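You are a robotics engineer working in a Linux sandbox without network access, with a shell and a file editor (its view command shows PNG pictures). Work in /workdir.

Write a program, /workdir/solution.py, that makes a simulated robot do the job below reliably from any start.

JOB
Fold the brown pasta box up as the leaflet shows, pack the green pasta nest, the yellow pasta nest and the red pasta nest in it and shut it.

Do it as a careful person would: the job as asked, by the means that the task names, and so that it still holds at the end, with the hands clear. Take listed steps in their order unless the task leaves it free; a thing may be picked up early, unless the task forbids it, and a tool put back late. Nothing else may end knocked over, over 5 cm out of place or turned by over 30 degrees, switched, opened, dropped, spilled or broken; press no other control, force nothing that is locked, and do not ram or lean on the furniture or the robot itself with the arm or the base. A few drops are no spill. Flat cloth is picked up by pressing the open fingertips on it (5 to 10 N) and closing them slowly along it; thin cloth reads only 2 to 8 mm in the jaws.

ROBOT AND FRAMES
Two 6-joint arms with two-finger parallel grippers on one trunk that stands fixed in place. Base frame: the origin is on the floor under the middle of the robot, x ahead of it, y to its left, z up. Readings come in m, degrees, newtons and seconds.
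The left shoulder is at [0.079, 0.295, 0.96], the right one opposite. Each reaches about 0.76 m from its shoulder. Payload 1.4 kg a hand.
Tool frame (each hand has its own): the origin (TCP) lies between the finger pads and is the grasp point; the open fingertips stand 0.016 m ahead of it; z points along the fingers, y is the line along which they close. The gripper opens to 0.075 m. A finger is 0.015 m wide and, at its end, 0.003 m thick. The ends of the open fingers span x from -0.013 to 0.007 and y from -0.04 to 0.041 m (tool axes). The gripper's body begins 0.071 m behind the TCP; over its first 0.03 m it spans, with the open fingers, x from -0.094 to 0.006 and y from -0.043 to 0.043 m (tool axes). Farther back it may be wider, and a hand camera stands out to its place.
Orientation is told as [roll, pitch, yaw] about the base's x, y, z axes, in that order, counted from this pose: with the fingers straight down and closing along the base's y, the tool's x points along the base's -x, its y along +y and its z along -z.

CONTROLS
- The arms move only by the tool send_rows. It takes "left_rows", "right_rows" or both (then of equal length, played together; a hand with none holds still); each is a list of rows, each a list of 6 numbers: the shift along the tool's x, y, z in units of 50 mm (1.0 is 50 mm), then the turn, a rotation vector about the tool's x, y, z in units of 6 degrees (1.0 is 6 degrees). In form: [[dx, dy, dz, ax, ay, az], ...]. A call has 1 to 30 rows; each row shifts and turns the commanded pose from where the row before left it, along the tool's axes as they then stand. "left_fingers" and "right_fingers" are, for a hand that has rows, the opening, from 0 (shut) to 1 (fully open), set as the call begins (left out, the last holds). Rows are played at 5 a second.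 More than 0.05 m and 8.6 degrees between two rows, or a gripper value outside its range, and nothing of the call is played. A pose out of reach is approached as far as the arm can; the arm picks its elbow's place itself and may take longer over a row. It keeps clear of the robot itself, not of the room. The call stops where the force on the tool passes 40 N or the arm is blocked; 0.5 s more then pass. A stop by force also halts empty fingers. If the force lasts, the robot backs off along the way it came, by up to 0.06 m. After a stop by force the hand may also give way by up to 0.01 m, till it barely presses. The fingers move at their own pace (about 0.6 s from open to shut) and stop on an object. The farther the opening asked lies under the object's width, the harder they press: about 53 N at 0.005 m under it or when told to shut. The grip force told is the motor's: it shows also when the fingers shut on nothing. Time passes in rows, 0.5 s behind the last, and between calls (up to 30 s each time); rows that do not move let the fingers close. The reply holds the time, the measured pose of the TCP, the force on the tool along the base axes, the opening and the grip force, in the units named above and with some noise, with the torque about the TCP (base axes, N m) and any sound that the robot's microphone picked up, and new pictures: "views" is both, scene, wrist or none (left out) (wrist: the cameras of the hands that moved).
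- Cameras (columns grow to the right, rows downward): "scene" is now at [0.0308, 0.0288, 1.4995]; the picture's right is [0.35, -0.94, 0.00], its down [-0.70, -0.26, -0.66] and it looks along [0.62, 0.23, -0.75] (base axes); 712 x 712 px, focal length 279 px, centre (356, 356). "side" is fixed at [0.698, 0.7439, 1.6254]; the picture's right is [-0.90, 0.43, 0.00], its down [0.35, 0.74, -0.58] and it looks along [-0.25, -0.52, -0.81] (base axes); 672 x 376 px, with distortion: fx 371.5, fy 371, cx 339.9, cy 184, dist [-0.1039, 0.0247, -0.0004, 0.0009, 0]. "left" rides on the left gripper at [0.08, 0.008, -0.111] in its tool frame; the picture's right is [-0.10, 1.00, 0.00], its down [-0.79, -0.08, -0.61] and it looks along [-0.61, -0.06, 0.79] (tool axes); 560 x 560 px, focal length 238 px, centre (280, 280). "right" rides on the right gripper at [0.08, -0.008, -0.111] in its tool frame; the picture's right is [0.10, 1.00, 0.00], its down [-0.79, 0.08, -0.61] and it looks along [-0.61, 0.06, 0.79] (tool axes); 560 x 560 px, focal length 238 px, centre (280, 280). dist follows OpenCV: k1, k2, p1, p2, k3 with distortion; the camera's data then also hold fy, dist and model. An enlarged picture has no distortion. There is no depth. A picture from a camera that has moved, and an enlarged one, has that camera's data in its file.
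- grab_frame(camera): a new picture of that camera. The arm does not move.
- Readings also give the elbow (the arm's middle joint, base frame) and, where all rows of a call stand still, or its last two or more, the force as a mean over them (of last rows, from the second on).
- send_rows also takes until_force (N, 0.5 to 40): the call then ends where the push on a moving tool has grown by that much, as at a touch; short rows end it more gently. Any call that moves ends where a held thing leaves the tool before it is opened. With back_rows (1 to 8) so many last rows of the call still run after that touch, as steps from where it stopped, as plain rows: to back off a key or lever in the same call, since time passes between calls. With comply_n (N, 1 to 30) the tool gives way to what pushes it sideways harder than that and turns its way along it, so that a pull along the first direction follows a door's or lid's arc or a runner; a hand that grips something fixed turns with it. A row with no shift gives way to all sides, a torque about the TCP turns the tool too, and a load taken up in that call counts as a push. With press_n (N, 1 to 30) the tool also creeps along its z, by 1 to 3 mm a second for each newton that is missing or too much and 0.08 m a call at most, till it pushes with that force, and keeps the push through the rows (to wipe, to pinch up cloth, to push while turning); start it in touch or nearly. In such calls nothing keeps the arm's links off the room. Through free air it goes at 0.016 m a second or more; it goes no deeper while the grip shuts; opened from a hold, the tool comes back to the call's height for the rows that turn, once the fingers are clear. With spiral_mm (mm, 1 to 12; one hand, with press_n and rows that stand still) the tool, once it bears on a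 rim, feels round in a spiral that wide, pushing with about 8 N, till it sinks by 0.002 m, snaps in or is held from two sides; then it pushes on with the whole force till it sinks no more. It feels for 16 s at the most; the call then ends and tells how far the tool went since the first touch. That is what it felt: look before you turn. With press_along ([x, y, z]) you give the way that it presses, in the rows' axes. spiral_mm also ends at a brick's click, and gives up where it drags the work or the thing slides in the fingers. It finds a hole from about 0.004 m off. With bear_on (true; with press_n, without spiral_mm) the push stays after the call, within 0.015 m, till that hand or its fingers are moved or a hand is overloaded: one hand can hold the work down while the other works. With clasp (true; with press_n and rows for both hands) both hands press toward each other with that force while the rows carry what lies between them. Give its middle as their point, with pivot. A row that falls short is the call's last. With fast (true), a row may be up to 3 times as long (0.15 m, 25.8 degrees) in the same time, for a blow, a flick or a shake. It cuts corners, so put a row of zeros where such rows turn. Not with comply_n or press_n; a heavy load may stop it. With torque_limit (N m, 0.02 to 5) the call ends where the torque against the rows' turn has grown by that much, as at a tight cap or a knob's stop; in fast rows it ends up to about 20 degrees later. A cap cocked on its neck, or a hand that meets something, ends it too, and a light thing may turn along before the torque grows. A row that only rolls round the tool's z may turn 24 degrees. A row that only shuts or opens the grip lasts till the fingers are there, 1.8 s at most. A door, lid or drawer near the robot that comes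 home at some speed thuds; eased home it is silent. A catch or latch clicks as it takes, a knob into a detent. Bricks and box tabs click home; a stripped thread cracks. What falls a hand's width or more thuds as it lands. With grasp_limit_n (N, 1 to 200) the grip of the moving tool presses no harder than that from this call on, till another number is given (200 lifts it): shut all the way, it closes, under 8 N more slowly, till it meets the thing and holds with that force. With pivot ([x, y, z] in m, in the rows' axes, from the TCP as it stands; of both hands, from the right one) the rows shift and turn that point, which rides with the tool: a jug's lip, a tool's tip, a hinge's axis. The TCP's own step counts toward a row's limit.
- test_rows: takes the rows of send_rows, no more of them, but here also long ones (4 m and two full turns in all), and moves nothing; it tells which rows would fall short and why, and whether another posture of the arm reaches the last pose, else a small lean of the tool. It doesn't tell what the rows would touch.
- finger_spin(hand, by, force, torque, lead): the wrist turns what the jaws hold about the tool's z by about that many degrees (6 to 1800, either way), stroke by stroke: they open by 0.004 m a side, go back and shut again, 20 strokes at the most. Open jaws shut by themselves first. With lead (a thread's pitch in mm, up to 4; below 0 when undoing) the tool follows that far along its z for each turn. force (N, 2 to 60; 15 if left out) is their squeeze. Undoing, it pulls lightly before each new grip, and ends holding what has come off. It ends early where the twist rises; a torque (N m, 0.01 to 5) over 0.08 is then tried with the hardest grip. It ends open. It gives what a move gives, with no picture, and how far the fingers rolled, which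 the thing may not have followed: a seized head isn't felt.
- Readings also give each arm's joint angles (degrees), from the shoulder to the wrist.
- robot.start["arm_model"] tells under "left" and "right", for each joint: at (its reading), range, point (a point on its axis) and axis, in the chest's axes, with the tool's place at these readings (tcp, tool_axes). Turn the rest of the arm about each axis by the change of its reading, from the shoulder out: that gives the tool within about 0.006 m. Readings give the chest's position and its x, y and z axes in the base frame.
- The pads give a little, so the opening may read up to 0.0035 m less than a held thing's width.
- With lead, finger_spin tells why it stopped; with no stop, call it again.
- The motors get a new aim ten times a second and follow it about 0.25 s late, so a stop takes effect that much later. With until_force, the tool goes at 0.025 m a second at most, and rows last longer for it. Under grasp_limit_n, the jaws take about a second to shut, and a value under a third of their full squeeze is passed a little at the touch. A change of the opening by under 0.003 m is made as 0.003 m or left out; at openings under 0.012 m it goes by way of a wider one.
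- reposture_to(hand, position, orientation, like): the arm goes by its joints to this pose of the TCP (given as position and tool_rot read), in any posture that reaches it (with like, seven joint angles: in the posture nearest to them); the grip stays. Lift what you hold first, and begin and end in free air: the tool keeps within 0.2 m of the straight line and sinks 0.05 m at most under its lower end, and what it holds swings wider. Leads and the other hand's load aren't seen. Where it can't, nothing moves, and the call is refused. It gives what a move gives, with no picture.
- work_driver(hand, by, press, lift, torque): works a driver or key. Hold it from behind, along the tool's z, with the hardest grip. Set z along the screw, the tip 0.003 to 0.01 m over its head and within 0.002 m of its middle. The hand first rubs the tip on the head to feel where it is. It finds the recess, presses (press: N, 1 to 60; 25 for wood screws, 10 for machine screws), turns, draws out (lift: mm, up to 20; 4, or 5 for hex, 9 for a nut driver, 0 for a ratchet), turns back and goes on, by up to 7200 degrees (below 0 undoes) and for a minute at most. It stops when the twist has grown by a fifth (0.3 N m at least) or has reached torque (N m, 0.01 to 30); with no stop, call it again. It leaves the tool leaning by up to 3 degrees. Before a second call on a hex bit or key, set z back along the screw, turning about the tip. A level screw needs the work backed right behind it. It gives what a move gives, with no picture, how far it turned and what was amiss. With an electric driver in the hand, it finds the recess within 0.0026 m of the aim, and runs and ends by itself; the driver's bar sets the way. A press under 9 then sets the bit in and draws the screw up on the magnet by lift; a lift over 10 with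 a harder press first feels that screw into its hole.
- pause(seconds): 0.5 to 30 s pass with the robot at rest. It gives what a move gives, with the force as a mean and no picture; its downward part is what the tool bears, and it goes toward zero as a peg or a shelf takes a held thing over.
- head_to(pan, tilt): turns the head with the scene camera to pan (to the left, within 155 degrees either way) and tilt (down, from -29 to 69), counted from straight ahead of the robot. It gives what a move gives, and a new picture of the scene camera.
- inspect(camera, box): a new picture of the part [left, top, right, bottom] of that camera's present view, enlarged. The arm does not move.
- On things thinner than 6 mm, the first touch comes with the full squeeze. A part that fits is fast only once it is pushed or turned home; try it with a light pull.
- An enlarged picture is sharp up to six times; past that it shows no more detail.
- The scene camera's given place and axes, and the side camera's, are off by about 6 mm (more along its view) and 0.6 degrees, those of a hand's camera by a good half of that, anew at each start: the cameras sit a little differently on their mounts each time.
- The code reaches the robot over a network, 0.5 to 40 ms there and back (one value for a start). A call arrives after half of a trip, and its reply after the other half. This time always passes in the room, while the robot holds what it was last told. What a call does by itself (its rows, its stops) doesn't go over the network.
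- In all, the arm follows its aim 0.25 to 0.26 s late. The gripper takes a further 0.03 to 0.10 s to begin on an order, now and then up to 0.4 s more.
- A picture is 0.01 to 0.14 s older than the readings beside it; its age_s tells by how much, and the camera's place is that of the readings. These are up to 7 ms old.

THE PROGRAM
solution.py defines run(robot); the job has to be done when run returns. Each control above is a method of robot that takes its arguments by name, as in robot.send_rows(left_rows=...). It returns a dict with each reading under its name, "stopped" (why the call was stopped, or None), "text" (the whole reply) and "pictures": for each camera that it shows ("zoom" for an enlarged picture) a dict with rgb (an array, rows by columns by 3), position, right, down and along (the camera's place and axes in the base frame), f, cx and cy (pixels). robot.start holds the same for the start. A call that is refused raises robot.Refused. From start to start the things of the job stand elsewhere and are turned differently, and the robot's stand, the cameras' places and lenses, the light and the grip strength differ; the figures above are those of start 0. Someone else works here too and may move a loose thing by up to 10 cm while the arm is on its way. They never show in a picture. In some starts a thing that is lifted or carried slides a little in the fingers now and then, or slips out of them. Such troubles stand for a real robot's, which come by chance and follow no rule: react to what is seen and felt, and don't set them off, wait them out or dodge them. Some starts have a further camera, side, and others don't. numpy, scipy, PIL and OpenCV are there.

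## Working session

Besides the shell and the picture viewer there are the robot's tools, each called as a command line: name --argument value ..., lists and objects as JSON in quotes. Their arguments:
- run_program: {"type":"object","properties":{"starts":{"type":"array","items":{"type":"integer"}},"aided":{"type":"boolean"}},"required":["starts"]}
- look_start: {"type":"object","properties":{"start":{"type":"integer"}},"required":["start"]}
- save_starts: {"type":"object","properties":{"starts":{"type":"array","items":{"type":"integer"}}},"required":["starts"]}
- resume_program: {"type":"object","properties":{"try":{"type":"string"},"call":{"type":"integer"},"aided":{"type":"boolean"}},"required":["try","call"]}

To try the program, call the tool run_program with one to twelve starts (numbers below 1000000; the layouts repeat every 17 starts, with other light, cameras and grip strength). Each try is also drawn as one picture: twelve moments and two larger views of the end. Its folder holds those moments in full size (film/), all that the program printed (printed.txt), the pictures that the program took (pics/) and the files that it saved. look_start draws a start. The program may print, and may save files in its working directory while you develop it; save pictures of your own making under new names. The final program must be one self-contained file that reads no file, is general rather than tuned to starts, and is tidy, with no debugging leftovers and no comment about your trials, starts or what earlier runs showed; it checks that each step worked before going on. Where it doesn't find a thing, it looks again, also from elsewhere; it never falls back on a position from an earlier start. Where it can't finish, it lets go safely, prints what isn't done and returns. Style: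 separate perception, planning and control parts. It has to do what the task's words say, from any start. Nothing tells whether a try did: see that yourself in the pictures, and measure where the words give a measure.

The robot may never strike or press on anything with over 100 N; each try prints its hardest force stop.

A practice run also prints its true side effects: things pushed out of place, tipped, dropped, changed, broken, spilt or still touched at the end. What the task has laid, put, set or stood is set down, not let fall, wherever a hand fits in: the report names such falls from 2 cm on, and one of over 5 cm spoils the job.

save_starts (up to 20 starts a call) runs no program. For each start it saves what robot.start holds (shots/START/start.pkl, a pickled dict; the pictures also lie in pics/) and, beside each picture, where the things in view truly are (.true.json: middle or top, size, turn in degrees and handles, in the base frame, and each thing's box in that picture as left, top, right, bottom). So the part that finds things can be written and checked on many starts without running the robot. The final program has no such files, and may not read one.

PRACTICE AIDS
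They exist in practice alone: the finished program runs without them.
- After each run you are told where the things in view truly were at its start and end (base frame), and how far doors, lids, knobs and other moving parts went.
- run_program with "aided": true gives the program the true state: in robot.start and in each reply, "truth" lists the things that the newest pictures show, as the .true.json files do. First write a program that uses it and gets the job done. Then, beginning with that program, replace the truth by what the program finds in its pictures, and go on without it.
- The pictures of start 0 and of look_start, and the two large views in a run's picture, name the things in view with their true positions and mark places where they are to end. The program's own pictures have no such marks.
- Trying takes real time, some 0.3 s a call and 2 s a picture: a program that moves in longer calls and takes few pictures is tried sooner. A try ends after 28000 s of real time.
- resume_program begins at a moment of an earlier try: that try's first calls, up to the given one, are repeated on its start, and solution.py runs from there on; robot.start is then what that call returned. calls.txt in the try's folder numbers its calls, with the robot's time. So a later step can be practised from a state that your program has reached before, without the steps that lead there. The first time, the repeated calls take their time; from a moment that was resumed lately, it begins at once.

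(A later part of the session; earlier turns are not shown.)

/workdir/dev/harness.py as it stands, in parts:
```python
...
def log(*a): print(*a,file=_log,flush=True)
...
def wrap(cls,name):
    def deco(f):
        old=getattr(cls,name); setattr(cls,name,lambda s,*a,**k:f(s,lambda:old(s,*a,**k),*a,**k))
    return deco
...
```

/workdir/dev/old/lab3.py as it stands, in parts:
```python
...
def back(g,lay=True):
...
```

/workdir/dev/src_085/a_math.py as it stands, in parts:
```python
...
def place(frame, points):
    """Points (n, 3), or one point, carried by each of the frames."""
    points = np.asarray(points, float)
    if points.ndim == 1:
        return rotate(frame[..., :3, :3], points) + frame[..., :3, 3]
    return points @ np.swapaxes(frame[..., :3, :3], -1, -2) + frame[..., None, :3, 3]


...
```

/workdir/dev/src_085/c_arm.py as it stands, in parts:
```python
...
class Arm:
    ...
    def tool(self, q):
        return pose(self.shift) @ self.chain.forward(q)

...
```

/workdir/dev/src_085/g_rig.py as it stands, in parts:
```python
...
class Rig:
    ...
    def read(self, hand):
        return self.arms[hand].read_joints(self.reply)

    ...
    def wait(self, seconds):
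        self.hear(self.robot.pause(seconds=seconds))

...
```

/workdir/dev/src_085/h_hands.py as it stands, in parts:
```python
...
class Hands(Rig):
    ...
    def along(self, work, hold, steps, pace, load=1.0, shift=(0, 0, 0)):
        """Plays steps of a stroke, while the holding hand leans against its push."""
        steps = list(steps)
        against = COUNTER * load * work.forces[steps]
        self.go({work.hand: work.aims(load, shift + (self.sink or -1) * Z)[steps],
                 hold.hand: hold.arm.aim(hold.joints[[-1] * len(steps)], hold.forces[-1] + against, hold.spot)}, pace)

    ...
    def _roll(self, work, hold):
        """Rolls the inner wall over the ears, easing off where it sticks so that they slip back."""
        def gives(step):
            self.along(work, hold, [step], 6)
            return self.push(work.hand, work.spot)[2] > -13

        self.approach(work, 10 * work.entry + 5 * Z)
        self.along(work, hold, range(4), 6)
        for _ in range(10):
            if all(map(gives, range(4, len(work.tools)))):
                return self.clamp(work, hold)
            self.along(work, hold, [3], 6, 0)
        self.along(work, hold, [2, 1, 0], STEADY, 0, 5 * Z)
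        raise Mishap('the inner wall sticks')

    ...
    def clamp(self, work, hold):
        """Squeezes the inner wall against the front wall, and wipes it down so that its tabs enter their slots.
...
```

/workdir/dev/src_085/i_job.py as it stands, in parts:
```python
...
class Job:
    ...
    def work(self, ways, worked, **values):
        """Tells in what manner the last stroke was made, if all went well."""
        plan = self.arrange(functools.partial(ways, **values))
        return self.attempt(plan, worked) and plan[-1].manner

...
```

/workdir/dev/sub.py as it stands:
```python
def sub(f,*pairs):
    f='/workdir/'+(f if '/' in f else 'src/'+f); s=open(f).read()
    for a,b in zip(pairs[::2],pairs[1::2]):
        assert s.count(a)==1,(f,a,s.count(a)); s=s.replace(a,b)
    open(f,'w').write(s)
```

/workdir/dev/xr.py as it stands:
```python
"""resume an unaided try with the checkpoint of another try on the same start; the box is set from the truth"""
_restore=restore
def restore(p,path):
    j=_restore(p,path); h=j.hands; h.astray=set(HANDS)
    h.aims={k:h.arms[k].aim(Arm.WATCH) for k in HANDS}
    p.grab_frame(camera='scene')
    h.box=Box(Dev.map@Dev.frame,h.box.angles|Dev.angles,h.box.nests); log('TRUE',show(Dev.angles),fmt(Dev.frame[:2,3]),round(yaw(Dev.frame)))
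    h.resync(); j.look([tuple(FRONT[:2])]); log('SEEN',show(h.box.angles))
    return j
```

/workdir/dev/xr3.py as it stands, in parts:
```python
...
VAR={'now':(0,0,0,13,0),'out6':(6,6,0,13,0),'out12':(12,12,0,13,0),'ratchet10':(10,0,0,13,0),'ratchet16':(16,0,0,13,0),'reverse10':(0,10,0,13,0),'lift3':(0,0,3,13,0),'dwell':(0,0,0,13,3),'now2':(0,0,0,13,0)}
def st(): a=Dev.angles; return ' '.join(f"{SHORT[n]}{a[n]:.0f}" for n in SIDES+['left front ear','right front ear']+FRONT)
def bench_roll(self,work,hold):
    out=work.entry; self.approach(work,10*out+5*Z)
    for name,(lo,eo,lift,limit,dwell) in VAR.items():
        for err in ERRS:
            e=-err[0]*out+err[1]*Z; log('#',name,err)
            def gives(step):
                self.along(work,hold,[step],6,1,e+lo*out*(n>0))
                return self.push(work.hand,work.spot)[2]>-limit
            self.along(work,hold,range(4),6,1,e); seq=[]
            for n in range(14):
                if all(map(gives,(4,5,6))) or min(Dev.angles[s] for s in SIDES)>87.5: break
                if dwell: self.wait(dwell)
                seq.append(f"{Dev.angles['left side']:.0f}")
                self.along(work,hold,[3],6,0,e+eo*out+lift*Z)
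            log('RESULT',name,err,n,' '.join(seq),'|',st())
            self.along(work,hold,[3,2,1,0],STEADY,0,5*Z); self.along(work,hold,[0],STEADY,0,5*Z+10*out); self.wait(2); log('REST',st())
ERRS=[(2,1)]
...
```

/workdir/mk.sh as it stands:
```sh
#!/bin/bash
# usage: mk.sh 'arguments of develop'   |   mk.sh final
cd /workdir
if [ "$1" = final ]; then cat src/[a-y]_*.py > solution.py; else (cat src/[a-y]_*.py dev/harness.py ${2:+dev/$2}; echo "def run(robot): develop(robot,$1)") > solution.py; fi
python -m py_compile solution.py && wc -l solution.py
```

```bash
cd /workdir && grep -E 'RESULT|REST|MISH|CRASH' runs/090_start122/log.txt; grep -A14 '# out12' runs/090_start122/log.txt | sed 's/ | l [^|]*||/ ||/' | cut -c1-120;  grep -A14 '# ratchet16' runs/090_start122/log.txt | sed 's/ | l [^|]*||/ ||/' | cut -c1-120; grep -A14 '# now2' runs/090_start122/log.txt | sed 's/ | l [^|]*||/ ||/' | cut -c1-120
```

```text
RESULT now (2, 1) 3 81 83 85 | L91 R90 lf110 rf103 F91 T84 I15
REST L74 R90 lf77 rf80 F52 T47 I3
RESULT out6 (2, 1) 3 81 82 84 | L91 R89 lf108 rf101 F91 T84 I14
REST L74 R89 lf77 rf80 F53 T47 I3
RESULT out12 (2, 1) 4 80 83 83 84 | L92 R91 lf101 rf98 F91 T91 I13
REST L74 R91 lf77 rf80 F54 T48 I4
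RESULT ratchet10 (2, 1) 2 81 83 | L90 R90 lf111 rf106 F91 T83 I13
REST L74 R90 lf77 rf80 F52 T48 I4
RESULT ratchet16 (2, 1) 2 81 84 | L92 R90 lf109 rf102 F91 T87 I13
REST L74 R90 lf77 rf80 F54 T48 I4
RESULT reverse10 (2, 1) 5 81 81 82 84 85 | L91 R91 lf94 rf94 F91 T98 I17
REST L74 R91 lf77 rf80 F51 T50 I6
RESULT lift3 (2, 1) 2 81 84 | L90 R89 lf111 rf106 F91 T79 I19
REST L74 R89 lf77 rf80 F50 T50 I7
RESULT dwell (2, 1) 2 84 90 | L90 R90 lf94 rf93 F91 T97 I19
REST L74 R90 lf77 rf80 F52 T52 I7
RESULT now2 (2, 1) 3 81 84 85 | L92 R90 lf110 rf102 F91 T82 I20
REST L74 R90 lf77 rf80 F52 T52 I7
# out12 (2, 1)
     . 345 r -1,-57,59 F0,5,-4 R10 g61 || L=75 R=78 lf=113 rf=109 F=94 T=55
     . 346 r -0,-54,56 F1,6,-11 R14 g61 || L=79 R=80 lf=118 rf=115 T=64 I=5
     . 347 r -1,-54,55 F1,6,-17 R21 g61 || L=80 R=81 lf=119 rf=117 T=68
     . 348 r -0,-57,59 F1,3,-2 R7 g62 || L=78 R=80 lf=108 rf=105 F=91 T=62
     . 349 r 0,-54,57 F1,3,-9 R11 g61 || L=80 R=82 lf=112 rf=108 F=93 T=65 I=6
     . 350 r 0,-54,55 F1,3,-14 R17 g61 || L=83 R=84 lf=114 rf=110 F=92 T=70 I=9
     . 351 r 1,-57,57 F0,1,0 R1 g62 || L=81 R=83 lf=108 rf=103 F=91 T=66 I=6
     . 352 r 0,-55,56 F1,3,-9 R10 g61 || L=82 R=84 lf=109 rf=104 F=92 I=8
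     . 353 r 1,-54,55 F1,3,-15 R20 g61 || L=83 lf=110 T=67 I=12
     . 354 r -0,-56,57 F0,1,1 R2 g62 || L=82 lf=106 rf=102 F=91 T=66 I=6
     . 355 r 1,-54,56 F1,3,-9 R11 g61 || lf=107 F=92 I=8
     . 356 r 0,-54,54 F1,3,-14 R18 g61 || L=84 R=85 F=91 T=67 I=15
     . 357 r -0,-56,57 F-0,1,0 R7 g62 || L=82 R=84 lf=103 rf=98 T=64 I=6
     . 358 r 1,-55,56 F1,3,-9 R11 g61 || L=83 lf=104 rf=99 T=65 I=10
# ratchet16 (2, 1)
     . 377 r 1,-57,60 F1,5,-4 R10 g61 || L=75 R=78 lf=112 rf=108 F=94 T=55
     . 378 r 0,-54,57 F0,6,-11 R11 g61 || L=79 R=80 lf=117 rf=115 T=64 I=5
     . 379 r 1,-53,55 F1,7,-17 R22 g61 || L=81 R=82 lf=119 rf=116 T=68 I=6
     . 380 r 1,-49,57 F-0,3,-1 R7 g62 || L=80 lf=115 rf=112 F=92
     . 381 r 4,-49,56 F-0,0,-6 R11 g62 || L=81 lf=116 rf=113 F=93 I=8
     . 382 r 3,-48,55 F1,2,-13 R15 g62 || L=83 R=84 lf=117 F=92 T=70 I=10
     . 383 r 4,-48,54 F2,3,-18 R23 g61 || L=84 R=85 lf=118 rf=114 T=72 I=12
     . 384 r 2,-46,60 F1,2,-3 R6 g62 || L=81 R=84 lf=107 rf=101 F=90 T=67 I=6
     . 385 r 4,-45,55 F-1,-1,-3 R7 g62 || L=85 R=86 lf=110 rf=104 F=91 T=74 I=10
     . 386 r 4,-44,50 F-1,-1,-6 R8 g62 || L=89 R=88 lf=109 rf=102 F=90 T=82
     . 387 r 4,-43,46 F0,-0,-10 R14 g62 || L=92 R=90 F=91 T=87 I=13
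RESULT ratchet16 (2, 1) 2 81 84 | L92 R90 lf109 rf102 F91 T87 I13
     . 388 r 3,-118,51 F1,1,-1 R4 g62 || L=74 lf=77 rf=80 F=54 T=48 I=4
     . 389 r 3,-129,51 F0,1,-1 R8 g62 || 
# now2 (2, 1)
     . 441 r 1,-54,59 F1,5,-4 R9 g61 || L=75 R=79 lf=113 rf=108 F=93 T=55
     . 442 r 1,-52,56 F1,6,-11 R13 g61 || L=79 R=81 lf=118 rf=112 T=63 I=10
     . 443 r 1,-52,55 F2,7,-17 R22 g61 || L=81 R=83 lf=120 rf=114 T=67 I=12
     . 444 r -0,-50,56 F-0,4,0 R3 g62 || lf=116 rf=109 F=91 T=68 I=10
     . 445 r 0,-48,55 F1,5,-9 R13 g61 || L=82 R=84 lf=118 rf=111 F=92 I=11
     . 446 r 0,-48,54 F1,5,-15 R19 g61 || L=84 T=69 I=16
     . 447 r 1,-47,55 F1,3,1 R3 g62 || L=83 lf=114 rf=106 F=90 T=71 I=10
     . 448 r 1,-45,54 F1,4,-8 R7 g61 || L=84 R=85 lf=116 rf=107 F=92 T=70 I=12
     . 449 r 1,-45,53 F1,4,-13 R18 g61 || L=85 R=86 F=91 T=69 I=19
     . 450 r 2,-46,55 F0,2,2 R1 g62 || L=84 R=85 lf=108 rf=100 F=89 T=73 I=10
     . 451 r 2,-43,53 F0,2,-5 R6 g62 || L=85 R=86 lf=112 rf=102 F=91 I=14
     . 452 r 2,-42,48 F0,3,-9 R12 g61 || L=90 R=88 lf=111 rf=103 T=79 I=16
     . 453 r 2,-42,46 F1,3,-13 R15 g61 || L=92 R=90 lf=110 rf=102 T=82 I=20
RESULT now2 (2, 1) 3 81 84 85 | L92 R90 lf110 rf102 F91 T82 I20
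```

```bash
cd /workdir && sed -i 's/^ERRS=.*/ERRS=[(-3,0),(0,-3),(-3,-3),(3,-3),(-6,0),(0,3),(5,0),(0,0)]; VAR={k:VAR[k] for k in ["now"]}/' dev/xr3.py && ./mk.sh 'truth=False,resume="/workdir/runs/087_start122/ck/302.pkl",first=7,last=6,extra=extra' xr3.py
```

```text
2657 solution.py
```

resume_program --try "086_start122" --call 301 --aided true

```text
start 122: the program ran to its end; ended at 876 s after 195 calls; force stops 0; side effects: none; picture: runs/091_start122/film.png
truly, at the start (base frame, m): brown pasta box middle [0.476, 0.171, 0.751], turned 0.0 degrees; green pasta nest middle [0.352, -0.139, 0.771], turned -95.0 degrees; brown pasta box inside top [0.476, 0.173, 0.753], turned 0.0 degrees; yellow pasta nest middle [0.442, -0.148, 0.771], turned -45.0 degrees; red pasta nest middle [0.531, -0.156, 0.771], turned 5.0 degrees; brown pasta box left front ear middle [0.36, 0.069, 0.751], turned to -0.0 degrees (shut 90.0, open 0.0); brown pasta box left side middle [0.36, 0.171, 0.751], turned to 0.0 degrees (shut 90.0, open 0.0); brown pasta box left back ear middle [0.361, 0.271, 0.751], turned to 0.0 degrees (shut 90.0, open 0.0); brown pasta box front wall middle [0.476, 0.07, 0.751], turned to -0.0 degrees (shut 90.0, open 0.0); brown pasta box wall top middle [0.476, 0.043, 0.751], turned to -0.0 degrees (shut 90.0, open 0.0); brown pasta box inner wall middle [0.476, 0.016, 0.751], turned to 0.0 degrees (shut 90.0, open 0.0); brown pasta box back wall middle [0.476, 0.272, 0.751], turned to -0.0 degrees (shut 90.0, open 0.0); brown pasta box left lid wing middle [0.371, 0.371, 0.751], turned to 0.0 degrees (shut 90.0, open 0.0); brown pasta box right front ear middle [0.592, 0.069, 0.751], turned to -0.0 degrees (shut 90.0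, open 0.0); brown pasta box right side middle [0.592, 0.171, 0.751], turned to 0.0 degrees (shut 90.0, open 0.0); pasta board middle [0.442, -0.148, 0.754], turned -95.0 degrees
truly, at the end (base frame, m): brown pasta box middle [0.431, 0.1, 0.752], turned 0.0 degrees; green pasta nest middle [0.352, -0.139, 0.771], turned -95.0 degrees; brown pasta box inside top [0.431, 0.101, 0.753], turned 0.0 degrees; yellow pasta nest middle [0.442, -0.148, 0.771], turned -45.0 degrees; red pasta nest middle [0.531, -0.156, 0.771], turned 5.0 degrees; brown pasta box left lid wing middle [0.325, 0.299, 0.752], turned to 0.1 degrees (shut 90.0, open 0.0); brown pasta box lid flap middle [0.43, 0.387, 0.752], turned to 0.0 degrees (shut 90.0, open 0.0); brown pasta box lid middle [0.43, 0.296, 0.751], turned to 0.0 degrees (shut 90.0, open 0.0); brown pasta box left back ear middle [0.359, 0.17, 0.782], turned to 94.8 degrees (shut 90.0, open 0.0); brown pasta box back wall middle [0.431, 0.2, 0.752], turned to -0.0 degrees (shut 90.0, open 0.0); brown pasta box right lid wing middle [0.536, 0.299, 0.752], turned to 0.0 degrees (shut 90.0, open 0.0); brown pasta box right back ear middle [0.501, 0.173, 0.78], turned to 91.2 degrees (shut 90.0, open 0.0); brown pasta box left side middle [0.333, 0.099, 0.775], turned to 74.2 degrees (shut 90.0, open 0.0); pasta board middle [0.442, -0.148, 0.754], turned -95.0 degrees
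truly, parts that move: brown pasta box left front ear turns from 90 (shut) to 0 (open) degrees: -0 at the start, -0 to 124.5 on the way, 77.1 at the end; brown pasta box left side turns from 90 (shut) to 0 (open) degrees: 0 at the start, 0 to 91.7 on the way, 74.2 at the end; brown pasta box left back ear turns from 90 (shut) to 0 (open) degrees: 0 at the start, 0 to 94.9 on the way, 94.8 at the end; brown pasta box front wall turns from 90 (shut) to 0 (open) degrees: -0 at the start, -0 to 95.6 on the way, 53.6 at the end; brown pasta box wall top turns from 90 (shut) to 0 (open) degrees: -0 at the start, -0 to 92.4 on the way, 50.2 at the end; brown pasta box inner wall turns from 90 (shut) to 0 (open) degrees: 0 at the start, 0 to 19.5 on the way, 6.4 at the end; brown pasta box back wall turns from 90 (shut) to 0 (open) degrees: -0 at the start, -0 to -0 on the way, -0 at the end; brown pasta box left lid wing turns from 90 (shut) to 0 (open) degrees: 0 at the start, 0 to 0.1 on the way, 0.1 at the end
```

```bash
cd /workdir; grep -E 'RESULT|MISH|CRASH' runs/091_start122/log.txt
```

```text
RESULT now (-3, 0) 4 81 82 83 84 | L92 R90 lf107 rf98 F91 T88 I13
RESULT now (0, -3) 13 77 78 78 78 78 78 78 79 79 79 80 80 80 80 | L81 R81 lf123 rf122 F94 T72 I3
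RESULT now (-3, -3) 10 78 78 79 79 80 81 82 83 84 85 | L92 R90 lf101 rf92 F91 T92 I12
RESULT now (3, -3) 8 79 79 80 80 80 81 83 85 | L92 R90 lf109 rf98 F91 T86 I14
RESULT now (-6, 0) 4 81 82 83 84 | L91 R90 lf104 rf98 F91 T89 I12
RESULT now (0, 3) 1 81 | L90 R90 lf112 rf107 F91 T84 I10
RESULT now (5, 0) 3 82 84 85 | L91 R91 lf99 rf98 F91 T91 I17
RESULT now (0, 0) 2 81 83 | L90 R89 lf111 rf105 F91 T79 I18
```

```bash
cd /workdir && python - <<'EOF'
s=open('dev/xr3.py').read()
a=s.index('# name:'); b=s.index('def st()')
s=s[:a]+"""# name: (outward shift when loaded, outward shift when eased, lift when eased, relative)
VAR={'rel3':(0,0,3,1),'rel6':(0,0,6,1),'rel4out6':(6,0,4,1)}
"""+s[b:]
s=s.replace('(lo,eo,lift,limit,dwell)','(lo,eo,lift,rel)').replace('>-limit','>-13').replace('                if dwell: self.wait(dwell)\n','')
s=s.replace("self.along(work,hold,[3],6,0,e+eo*out+lift*Z)","self.along(work,hold,[3],6,0,e*[1,1,1-rel]+eo*out+(lift+rel*(1+place(self.tool(work.hand),work.spot)[2]-work.points[3,2]))*Z)")
import re
s=re.sub(r'^ERRS=.*$','ERRS=[(0,-3),(-3,-5),(3,3)]',s,flags=re.M)
open('dev/xr3.py','w').write(s)
EOF
./mk.sh 'truth=False,resume="/workdir/runs/087_start122/ck/302.pkl",first=7,last=6,extra=extra' xr3.py
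```

```text
2656 solution.py
```

resume_program --try "086_start122" --call 301 --aided true

```text
start 122: the program ran to its end; ended at 860 s after 158 calls; force stops 0; side effects: none; picture: runs/092_start122/film.png
truly, at the start (base frame, m): brown pasta box middle [0.476, 0.171, 0.751], turned 0.0 degrees; green pasta nest middle [0.352, -0.139, 0.771], turned -95.0 degrees; brown pasta box inside top [0.476, 0.173, 0.753], turned 0.0 degrees; yellow pasta nest middle [0.442, -0.148, 0.771], turned -45.0 degrees; red pasta nest middle [0.531, -0.156, 0.771], turned 5.0 degrees; brown pasta box left front ear middle [0.36, 0.069, 0.751], turned to -0.0 degrees (shut 90.0, open 0.0); brown pasta box left side middle [0.36, 0.171, 0.751], turned to 0.0 degrees (shut 90.0, open 0.0); brown pasta box left back ear middle [0.361, 0.271, 0.751], turned to 0.0 degrees (shut 90.0, open 0.0); brown pasta box front wall middle [0.476, 0.07, 0.751], turned to -0.0 degrees (shut 90.0, open 0.0); brown pasta box wall top middle [0.476, 0.043, 0.751], turned to -0.0 degrees (shut 90.0, open 0.0); brown pasta box inner wall middle [0.476, 0.016, 0.751], turned to 0.0 degrees (shut 90.0, open 0.0); brown pasta box back wall middle [0.476, 0.272, 0.751], turned to -0.0 degrees (shut 90.0, open 0.0); brown pasta box left lid wing middle [0.371, 0.371, 0.751], turned to 0.0 degrees (shut 90.0, open 0.0); brown pasta box right front ear middle [0.592, 0.069, 0.751], turned to -0.0 degrees (shut 90.0, open 0.0); brown pasta box right side middle [0.592, 0.171, 0.751], turned to 0.0 degrees (shut 90.0, open 0.0); pasta board middle [0.442, -0.148, 0.754], turned -95.0 degrees
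truly, at the end (base frame, m): brown pasta box middle [0.431, 0.1, 0.752], turned 0.0 degrees; green pasta nest middle [0.352, -0.139, 0.771], turned -95.0 degrees; brown pasta box inside top [0.431, 0.101, 0.753], turned 0.0 degrees; yellow pasta nest middle [0.442, -0.148, 0.771], turned -45.0 degrees; red pasta nest middle [0.531, -0.156, 0.771], turned 5.0 degrees; brown pasta box left lid wing middle [0.325, 0.298, 0.752], turned to 0.1 degrees (shut 90.0, open 0.0); brown pasta box lid flap middle [0.43, 0.387, 0.752], turned to 0.0 degrees (shut 90.0, open 0.0); brown pasta box lid middle [0.43, 0.296, 0.751], turned to 0.0 degrees (shut 90.0, open 0.0); brown pasta box left back ear middle [0.359, 0.17, 0.782], turned to 94.8 degrees (shut 90.0, open 0.0); brown pasta box back wall middle [0.431, 0.2, 0.752], turned to -0.0 degrees (shut 90.0, open 0.0); brown pasta box right lid wing middle [0.536, 0.299, 0.752], turned to 0.0 degrees (shut 90.0, open 0.0); brown pasta box right back ear middle [0.501, 0.172, 0.78], turned to 91.2 degrees (shut 90.0, open 0.0); brown pasta box left side middle [0.333, 0.099, 0.775], turned to 74.2 degrees (shut 90.0, open 0.0); pasta board middle [0.442, -0.148, 0.754], turned -95.0 degrees
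truly, parts that move: brown pasta box left front ear turns from 90 (shut) to 0 (open) degrees: -0 at the start, -0 to 121.5 on the way, 77.1 at the end; brown pasta box left side turns from 90 (shut) to 0 (open) degrees: 0 at the start, 0 to 91.7 on the way, 74.2 at the end; brown pasta box left back ear turns from 90 (shut) to 0 (open) degrees: 0 at the start, 0 to 94.9 on the way, 94.8 at the end; brown pasta box front wall turns from 90 (shut) to 0 (open) degrees: -0 at the start, -0 to 95.9 on the way, 51.6 at the end; brown pasta box wall top turns from 90 (shut) to 0 (open) degrees: -0 at the start, -0 to 97.4 on the way, 50.2 at the end; brown pasta box inner wall turns from 90 (shut) to 0 (open) degrees: 0 at the start, 0 to 24.3 on the way, 9.1 at the end; brown pasta box back wall turns from 90 (shut) to 0 (open) degrees: -0 at the start, -0 to -0 on the way, -0 at the end; brown pasta box left lid wing turns from 90 (shut) to 0 (open) degrees: 0 at the start, 0 to 0.1 on the way, 0.1 at the end
```

```bash
cd /workdir; grep -E 'RESULT|MISH|CRASH' runs/092_start122/log.txt; grep -A16 '# rel3 (0' runs/092_start122/log.txt | sed 's/ | l [^|]*||/ ||/' | cut -c1-120;  grep -A12 '# rel6 (0' runs/092_start122/log.txt | sed 's/ | l [^|]*||/ ||/' | cut -c1-120
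```

```text
RESULT rel3 (0, -3) 9 77 77 78 79 79 80 81 83 84 | L92 R90 lf110 rf98 F91 T86 I14
RESULT rel3 (-3, -5) 5 76 78 79 80 85 | L90 R89 lf110 rf102 F91 T84 I12
RESULT rel3 (3, 3) 2 82 83 | L91 R90 lf114 rf109 F91 T84 I11
RESULT rel6 (0, -3) 5 76 78 80 83 86 | L90 R90 lf92 rf92 F91 T97 I22
RESULT rel6 (-3, -5) 3 78 80 84 | L89 R88 lf111 rf107 F91 T76 I19
RESULT rel6 (3, 3) 1 81 | L89 R88 lf115 rf110 F91 T76 I19
RESULT rel4out6 (0, -3) 4 77 78 80 82 | L89 R89 lf114 rf113 F92 T76 I19
RESULT rel4out6 (-3, -5) 4 77 78 80 82 | L89 R89 lf114 rf113 F91 T77 I18
RESULT rel4out6 (3, 3) 1 81 | L89 R89 lf116 rf112 F91 T76 I18
# rel3 (0, -3)
     . 313 r -1,-60,55 F1,6,-4 R12 g61 || L=76 R=78 lf=116 rf=120 F=95 T=58 I=1
     . 314 r -1,-59,55 F1,7,-13 R18 g61 || L=77 R=77 lf=119 rf=124 F=96 T=62
     . 315 r -2,-60,55 F-1,5,-1 R6 g61 || rf=119 F=95 T=63
     . 316 r -2,-59,55 F1,7,-13 R17 g61 || lf=120 rf=120 F=96 T=64
     . 317 r -2,-55,57 F0,4,-2 R6 g61 || lf=117 rf=117 F=95 T=63
     . 318 r -2,-54,57 F1,6,-14 R17 g61 || L=78 R=78 lf=119 rf=119 T=64 I=2
     . 319 r -1,-54,56 F-1,3,1 R4 g61 || T=65
     . 320 r -1,-53,56 F1,5,-13 R17 g61 || L=79 R=79 lf=120 rf=120 T=66 I=3
     . 321 r -1,-52,56 F-0,3,0 R2 g62 || F=94
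     . 322 r -0,-51,56 F2,6,-14 R17 g61 || F=95
     . 323 r -1,-51,56 F0,4,0 R3 g62 || rf=119 F=94 T=67
     . 324 r -1,-50,56 F1,5,-13 R17 g61 || R=80 rf=120 F=95 I=4
     . 325 r -1,-50,56 F2,6,-20 R27 g61 || L=80 lf=121 rf=121 F=94 T=68 I=5
     . 326 r -1,-49,55 F-0,3,1 R3 g62 || lf=120 rf=119 T=69 I=4
     . 327 r -1,-49,55 F1,5,-12 R16 g61 || R=81 lf=121 rf=120
     . 328 r -1,-49,55 F1,6,-19 R26 g61 || L=81 lf=122 T=70 I=6
# rel6 (0, -3)
     . 372 r -0,-62,55 F0,6,-4 R13 g61 || L=75 R=77 lf=114 rf=120 F=95 T=55
     . 373 r -0,-60,55 F0,7,-13 R16 g61 || L=76 lf=119 rf=123 F=96 T=61 I=1
     . 374 r -1,-54,57 F-0,4,0 R7 g61 || lf=117 rf=116 F=95
     . 375 r -1,-52,57 F2,6,-15 R17 g61 || L=78 R=78 lf=119 rf=119 T=63 I=3
     . 376 r -1,-50,60 F-0,3,0 R8 g62 || L=77 lf=113 rf=112 F=93 T=61
     . 377 r -1,-47,58 F2,5,-14 R17 g61 || L=80 R=80 lf=117 rf=116 F=94 T=64 I=6
     . 378 r -0,-48,60 F-0,2,2 R1 g62 || L=79 lf=111 rf=109 F=92 I=4
     . 379 r -0,-44,57 F1,4,-12 R16 g61 || L=82 R=83 lf=116 rf=113 F=93 T=67 I=10
     . 380 r -1,-44,55 F2,5,-18 R23 g61 || L=83 R=84 lf=117 rf=114 F=92 T=70 I=12
     . 381 r -0,-45,58 F-0,1,2 R1 g62 || L=82 lf=110 rf=105 T=69 I=5
     . 382 r -0,-44,55 F1,3,-11 R13 g61 || L=84 lf=111 T=67 I=16
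     . 383 r -0,-43,52 F1,4,-16 R19 g61 || L=86 R=85 F=91 I=24
```

```bash
cd /workdir && python - <<'EOF'
exec(open('/workdir/dev/sub.py').read())
sub('h_hands.py','''        """Rolls the inner wall over the ears, easing off where it sticks so that they slip back."""''',
'''        """Rolls the inner wall over the ears. Where it sticks, the finger eases off and slides on, and the ears slip back."""''',
'''        for _ in range(10):
            if all(map(gives, range(4, len(work.tools)))):
                return self.clamp(work, hold)
            self.along(work, hold, [3], 6, 0)
''','''        for _ in range(20):
            if all(map(gives, range(4, len(work.tools)))):
                return self.clamp(work, hold)
            stuck = place(self.tool(work.hand), work.spot) - work.points[3]
            self.along(work, hold, [3], 6, 0, max(stuck[2] + 7, 0) * Z)
''')
EOF
grep -n "shift" src/c_arm.py; cat > dev/xr4.py <<'EOF'
exec(open('/workdir/dev/xr.py').read())
@wrap(Hands,'_roll')
def _(s,old,work,hold):
    a=work.arm; a.shift=a.shift+DZ*Z
    try: return old()
    finally: a.shift=a.shift-DZ*Z
DZ=3
EOF
./mk.sh 'truth=False,resume="/workdir/runs/087_start122/ck/302.pkl",first=7,last=7' xr4.py
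```

```text
96:        self.offsets, self.shift, self.mount = np.zeros(6), np.zeros(3), np.zeros(6)
117:        return pose(self.shift) @ self.chain.forward(q)
120:        return self.chain.solve(pose(-self.shift) @ tool)
128:        return self.chain.balls(q) + [*self.shift, 0]
132:        return self.told_outline(q, gap) + [*self.shift, 0]
2634 solution.py
```

resume_program --try "086_start122" --call 301 --aided true

```text
start 122: the program ran to its end; ended at 721 s after 63 calls; force stops 0; side effects: none; picture: runs/093_start122/film.png
truly, at the start (base frame, m): brown pasta box middle [0.476, 0.171, 0.751], turned 0.0 degrees; green pasta nest middle [0.352, -0.139, 0.771], turned -95.0 degrees; brown pasta box inside top [0.476, 0.173, 0.753], turned 0.0 degrees; yellow pasta nest middle [0.442, -0.148, 0.771], turned -45.0 degrees; red pasta nest middle [0.531, -0.156, 0.771], turned 5.0 degrees; brown pasta box left front ear middle [0.36, 0.069, 0.751], turned to -0.0 degrees (shut 90.0, open 0.0); brown pasta box left side middle [0.36, 0.171, 0.751], turned to 0.0 degrees (shut 90.0, open 0.0); brown pasta box left back ear middle [0.361, 0.271, 0.751], turned to 0.0 degrees (shut 90.0, open 0.0); brown pasta box front wall middle [0.476, 0.07, 0.751], turned to -0.0 degrees (shut 90.0, open 0.0); brown pasta box wall top middle [0.476, 0.043, 0.751], turned to -0.0 degrees (shut 90.0, open 0.0); brown pasta box inner wall middle [0.476, 0.016, 0.751], turned to 0.0 degrees (shut 90.0, open 0.0); brown pasta box back wall middle [0.476, 0.272, 0.751], turned to -0.0 degrees (shut 90.0, open 0.0); brown pasta box left lid wing middle [0.371, 0.371, 0.751], turned to 0.0 degrees (shut 90.0, open 0.0); brown pasta box right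 front ear middle [0.592, 0.069, 0.751], turned to -0.0 degrees (shut 90.0, open 0.0); brown pasta box right side middle [0.592, 0.171, 0.751], turned to 0.0 degrees (shut 90.0, open 0.0); pasta board middle [0.442, -0.148, 0.754], turned -95.0 degrees
truly, at the end (base frame, m): brown pasta box middle [0.435, 0.099, 0.752], turned 0.0 degrees; green pasta nest middle [0.352, -0.139, 0.771], turned -95.0 degrees; brown pasta box inside top [0.435, 0.101, 0.753], turned 0.0 degrees; yellow pasta nest middle [0.442, -0.148, 0.771], turned -45.0 degrees; red pasta nest middle [0.531, -0.156, 0.771], turned 5.0 degrees; brown pasta box left lid wing middle [0.328, 0.298, 0.752], turned to 0.1 degrees (shut 90.0, open 0.0); brown pasta box lid flap middle [0.433, 0.387, 0.752], turned to 0.0 degrees (shut 90.0, open 0.0); brown pasta box lid middle [0.434, 0.296, 0.751], turned to 0.0 degrees (shut 90.0, open 0.0); brown pasta box left back ear middle [0.369, 0.17, 0.776], turned to 94.9 degrees (shut 90.0, open 0.0); brown pasta box back wall middle [0.434, 0.2, 0.752], turned to -0.0 degrees (shut 90.0, open 0.0); brown pasta box right lid wing middle [0.539, 0.299, 0.752], turned to 0.0 degrees (shut 90.0, open 0.0); brown pasta box right back ear middle [0.499, 0.172, 0.776], turned to 91.1 degrees (shut 90.0, open 0.0); brown pasta box left side middle [0.343, 0.099, 0.776], turned to 88.7 degrees (shut 90.0, open 0.0); pasta board middle [0.442, -0.148, 0.754], turned -95.0 degrees
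truly, parts that move: brown pasta box left front ear turns from 90 (shut) to 0 (open) degrees: -0 at the start, -0 to 118.8 on the way, 89.6 at the end; brown pasta box left side turns from 90 (shut) to 0 (open) degrees: 0 at the start, 0 to 91.7 on the way, 88.7 at the end; brown pasta box left back ear turns from 90 (shut) to 0 (open) degrees: 0 at the start, 0 to 94.9 on the way, 94.9 at the end; brown pasta box front wall turns from 90 (shut) to 0 (open) degrees: -0 at the start, -0 to 95.8 on the way, 89.5 at the end; brown pasta box wall top turns from 90 (shut) to 0 (open) degrees: -0 at the start, -0 to 98.5 on the way, 80.5 at the end; brown pasta box inner wall turns from 90 (shut) to 0 (open) degrees: 0 at the start, 0 to 109.6 on the way, 98.5 at the end; brown pasta box back wall turns from 90 (shut) to 0 (open) degrees: -0 at the start, -0 to 1.1 on the way, -0 at the end; brown pasta box left lid wing turns from 90 (shut) to 0 (open) degrees: 0 at the start, 0 to 0.1 on the way, 0.1 at the end
```

```bash
cd /workdir; sed -n '/roll:/,$p' runs/093_start122/log.txt | sed 's/ | l [^|]*||/ ||/' | cut -c1-120 | head -70
```

```text
  PLAN hold:l0.0 z(-4,-8,-100)x(-10,-3,1) roll:r0.2 z(31,-0,-95)x(-10,0,-3)
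    check 0.42/0.43
     . 322 l -1,101,3 F-1,-0,-15 R17 || 
     roll
     . 324 r -2,-62,58 F0,5,-4 R12 g61 || L=75 R=77 lf=114 rf=118 F=95 T=55
     . 325 r -3,-60,58 F1,7,-13 R16 g61 || L=77 lf=119 rf=123 F=96 T=61
     . 326 r -2,-57,60 F-0,4,-0 R9 g61 || lf=116 rf=116 F=95 T=60
     . 327 r -2,-55,59 F1,6,-14 R19 g61 || L=78 R=78 lf=118 rf=118 T=63 I=2
     . 328 r -2,-52,61 F-0,3,1 R6 g62 || lf=115 rf=114 F=94
     . 329 r -1,-51,60 F1,5,-14 R18 g61 || L=79 R=80 lf=118 rf=117 T=65 I=5
     . 330 r -2,-50,61 F-0,2,2 R1 g62 || lf=114 rf=112 F=93 T=64 I=4
     . 331 r -1,-48,60 F1,4,-13 R15 g61 || L=81 R=81 lf=117 rf=115 F=94 T=67 I=7
     . 332 r -1,-48,59 F1,5,-19 R24 g61 || L=82 R=82 lf=118 rf=116 F=93 T=69 I=9
     . 333 r -1,-48,62 F-0,2,1 R5 g62 || L=80 lf=111 rf=106 F=92 T=66 I=4
     . 334 r -0,-47,58 F1,4,-12 R16 g61 || L=83 R=84 lf=113 rf=108 T=68 I=12
     . 335 r -0,-47,57 F1,4,-18 R22 g61 || L=84 R=85 lf=114 I=16
     . 336 r -0,-48,60 F0,2,1 R5 g62 || L=83 R=84 lf=108 rf=102 F=91 T=69 I=6
     . 337 r -1,-47,57 F-0,2,-9 R13 g61 || L=84 R=85 lf=109 T=68 I=17
     . 338 r -1,-46,51 F0,2,-12 R16 g61 || L=90 R=89 lf=107 rf=103 T=82 I=15
     . 339 r 0,-46,49 F1,4,-17 R22 g61 || L=92 R=91 lf=105 rf=102 T=86 I=17
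     . 340 r -1,-46,56 F-1,1,1 R2 g62 || L=87 R=89 lf=97 rf=90 F=90 T=76 I=9
     . 341 r -1,-46,51 F-1,2,-4 R11 g61 || L=89 F=91 T=84 I=11
     . 342 r -1,-46,45 F-1,2,-7 R7 g62 || L=90 R=90 lf=94 T=95 I=14
     . 343 r 0,-42,39 F-0,1,-7 R8 g62 || lf=93 T=98 I=20
     . 344 r 1,-40,32 F-1,-1,-6 R7 g62 || lf=92 I=28
     . 345 r 2,-39,24 F-1,-2,-2 R5 g62 || lf=91 F=90 I=36
     . 346 r 2,-31,26 F-1,-4,-1 R4 g28 || lf=90 I=45
   STOP 347 stopped in row 3 (right hand): the held thing left the tool; the commanded pose is now the
     . 347 r 1,-32,18 F0,0,0 R2 g28 || I=52
     . 348 r 1,-31,5 F-0,-0,-6 R7 g28 || I=59
     . 349 r 0,-40,5 F-1,-1,5 R4 g8 || L=88 R=88 T=71 I=110 B=1 tilt1
     . 350 r 0,-40,7 F-1,-1,5 R8 g9 || T=70
     . 351 r 2,-41,4 F-1,3,-17 R26 g9 || L=89 R=89 T=75 I=105
     . 352 r 0,-41,4 F-1,-0,2 R6 g9 || 
     . 353 r 0,-42,5 F-0,0,1 R1 g44 || L=88 R=88 T=76 I=103
     . 354 r -0,-41,63 F-0,-0,3 R5 g44 || R=89 T=77 I=102
     . 355 r 0,-41,65 F0,1,1 R2 || L=89
     . 356 r -4,-43,52 F1,2,-7 R11 || T=78 I=100
   !! heard: click, click 7
     . 357 r -3,-43,53 F-0,3,-18 R25 || T=80 I=98
     . 358 r -4,-45,78 F-0,-1,4 R1 || 
     . 359 l -3,100,9 F0,1,6 R5 || 
  resync ['0.0,0.1,-0.1,-0.3,0.5,-0.1', '0.2,0.3,-1.2,0.5,1.0,0.2'] > ['0.1,-0.1,0.2,-0.4,0.5,0.2', '-0.1,0.2,-0.2,0.3,0
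  LOOK #365 t=720 q=0.44 l2/0.38 r8/0.42 @439,97,0 err -0.5,-0.0,0.3 [] cpu 1: L=89 R=88 lf=90 rf=89 lb=95 rb=91 F=88 T=
DONE t=720 cpu=6 mem=378
```

```bash
cd /workdir && grep -v -E 's (send_rows|inspect|pause|grab_frame|head_to|reposture_to)$' runs/086_start134/calls.txt | head; cat runs/086_start134/printed.txt; python - <<'EOF'
import glob,re,collections
for n in (134,123):
    ls=[l.split() for l in open(f'/workdir/runs/086_start{n}/calls.txt') if l[0].isdigit()]
    t=[int(ls[i+2][0]) for i in range(len(ls)-2) if all(ls[i+k][3]=='inspect' for k in range(3))]
    print(n,[(a,a-b) for a,b in zip(t[1:],t)], [l[0] for l in ls if l[3]=='reposture_to'])
c=collections.defaultdict(collections.Counter)
for d in sorted(glob.glob('/workdir/runs/07[39]*/log.txt')+glob.glob('/workdir/runs/082*/log.txt')):
    txt=open(d).read()
    for plan in re.split(r'\n  PLAN',txt)[1:]:
        head=plan.split('\n')[0]
        if 'nudge' in head: c['lifts'][plan.count('\n     nudge')]+=1
        if 'roll:' in head or 'squeeze' in head: c['clamp calls'][len(re.findall(r' g(?:[6-9]|1\d|2[0-7]) \|',plan))//2]+=1
    for st in re.split(r'\n== ',txt)[1:]:
        c['plans '+st.split()[0]][len(re.findall(r'PLAN (?!lug|slide)',st))]+=1
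for k,v in c.items(): print(k,sorted(v.items()))
EOF
grep -h "STOP" runs/07[39]*/log.txt runs/082*/log.txt | grep -v "left the tool" | cut -c1-120
```

```text
The nests are packed and the box is shut.
134 [(41, 1), (42, 1), (43, 1), (51, 8), (75, 24), (91, 16), (107, 16), (117, 10), (134, 17), (152, 18), (163, 11), (180, 17), (197, 17), (215, 18), (233, 18), (244, 11), (260, 16), (271, 11), (315, 44), (340, 25), (355, 15), (371, 16), (383, 12), (394, 11), (417, 23), (441, 24), (455, 14), (466, 11), (480, 14), (493, 13), (494, 1), (495, 1), (496, 1), (497, 1), (498, 1), (499, 1), (512, 13), (513, 1), (514, 1), (515, 1), (516, 1), (517, 1), (518, 1), (531, 13), (532, 1), (533, 1), (544, 11), (577, 33)] ['311', '312']
123 [(78, 16), (93, 15), (103, 10), (123, 20), (141, 18), (152, 11), (169, 17), (186, 17), (204, 18), (222, 18), (233, 11), (249, 16), (260, 11), (271, 11), (314, 43), (328, 14), (344, 16), (356, 12), (367, 11), (390, 23), (413, 23), (427, 14), (438, 11), (449, 11), (463, 14), (476, 13), (477, 1), (478, 1), (491, 13), (492, 1), (493, 1), (506, 13), (507, 1), (508, 1), (519, 11), (553, 34)] []
lifts [(1, 105), (2, 19)]
clamp calls [(2, 18), (3, 7)]
plans 1 [(1, 20)]
plans 2 [(1, 13), (2, 1), (3, 4), (4, 2)]
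plans 3 [(1, 20)]
plans 4 [(1, 19), (2, 1)]
plans 5 [(1, 15), (2, 5)]
plans 6 [(1, 11), (2, 4), (3, 5)]
plans 7 [(3, 11), (4, 8), (6, 1)]
plans 8 [(3, 19), (9, 1)]
plans 9 [(1, 18), (2, 1)]
plans 10 [(1, 19)]
plans 11 [(1, 19)]
plans 12 [(1, 19)]
plans 13 [(1, 19)]
plans 14 [(1, 18), (2, 1)]
plans 15 [(1, 18), (2, 1)]
plans 16 [(1, 17), (2, 1), (4, 1)]
   STOP 547 stopped in row 4 (left hand): the force on the tool passed its limit at 41 N (the readings
   STOP 641 stopped in row 5 (left hand): the force on the tool passed its limit at 45 N (the readings
   STOP 333 stopped in row 2 (left hand): the force on the tool passed its limit at 40 N (the readings
```

```bash
cd /workdir && ./mk.sh final && rm -rf dev/src_094 && cp -r src dev/src_094 && awk 'length>140' solution.py | wc -l && md5sum solution.py
```

```text
2480 solution.py
0
0439355f75e37643a8968a7416f9c575  solution.py
```

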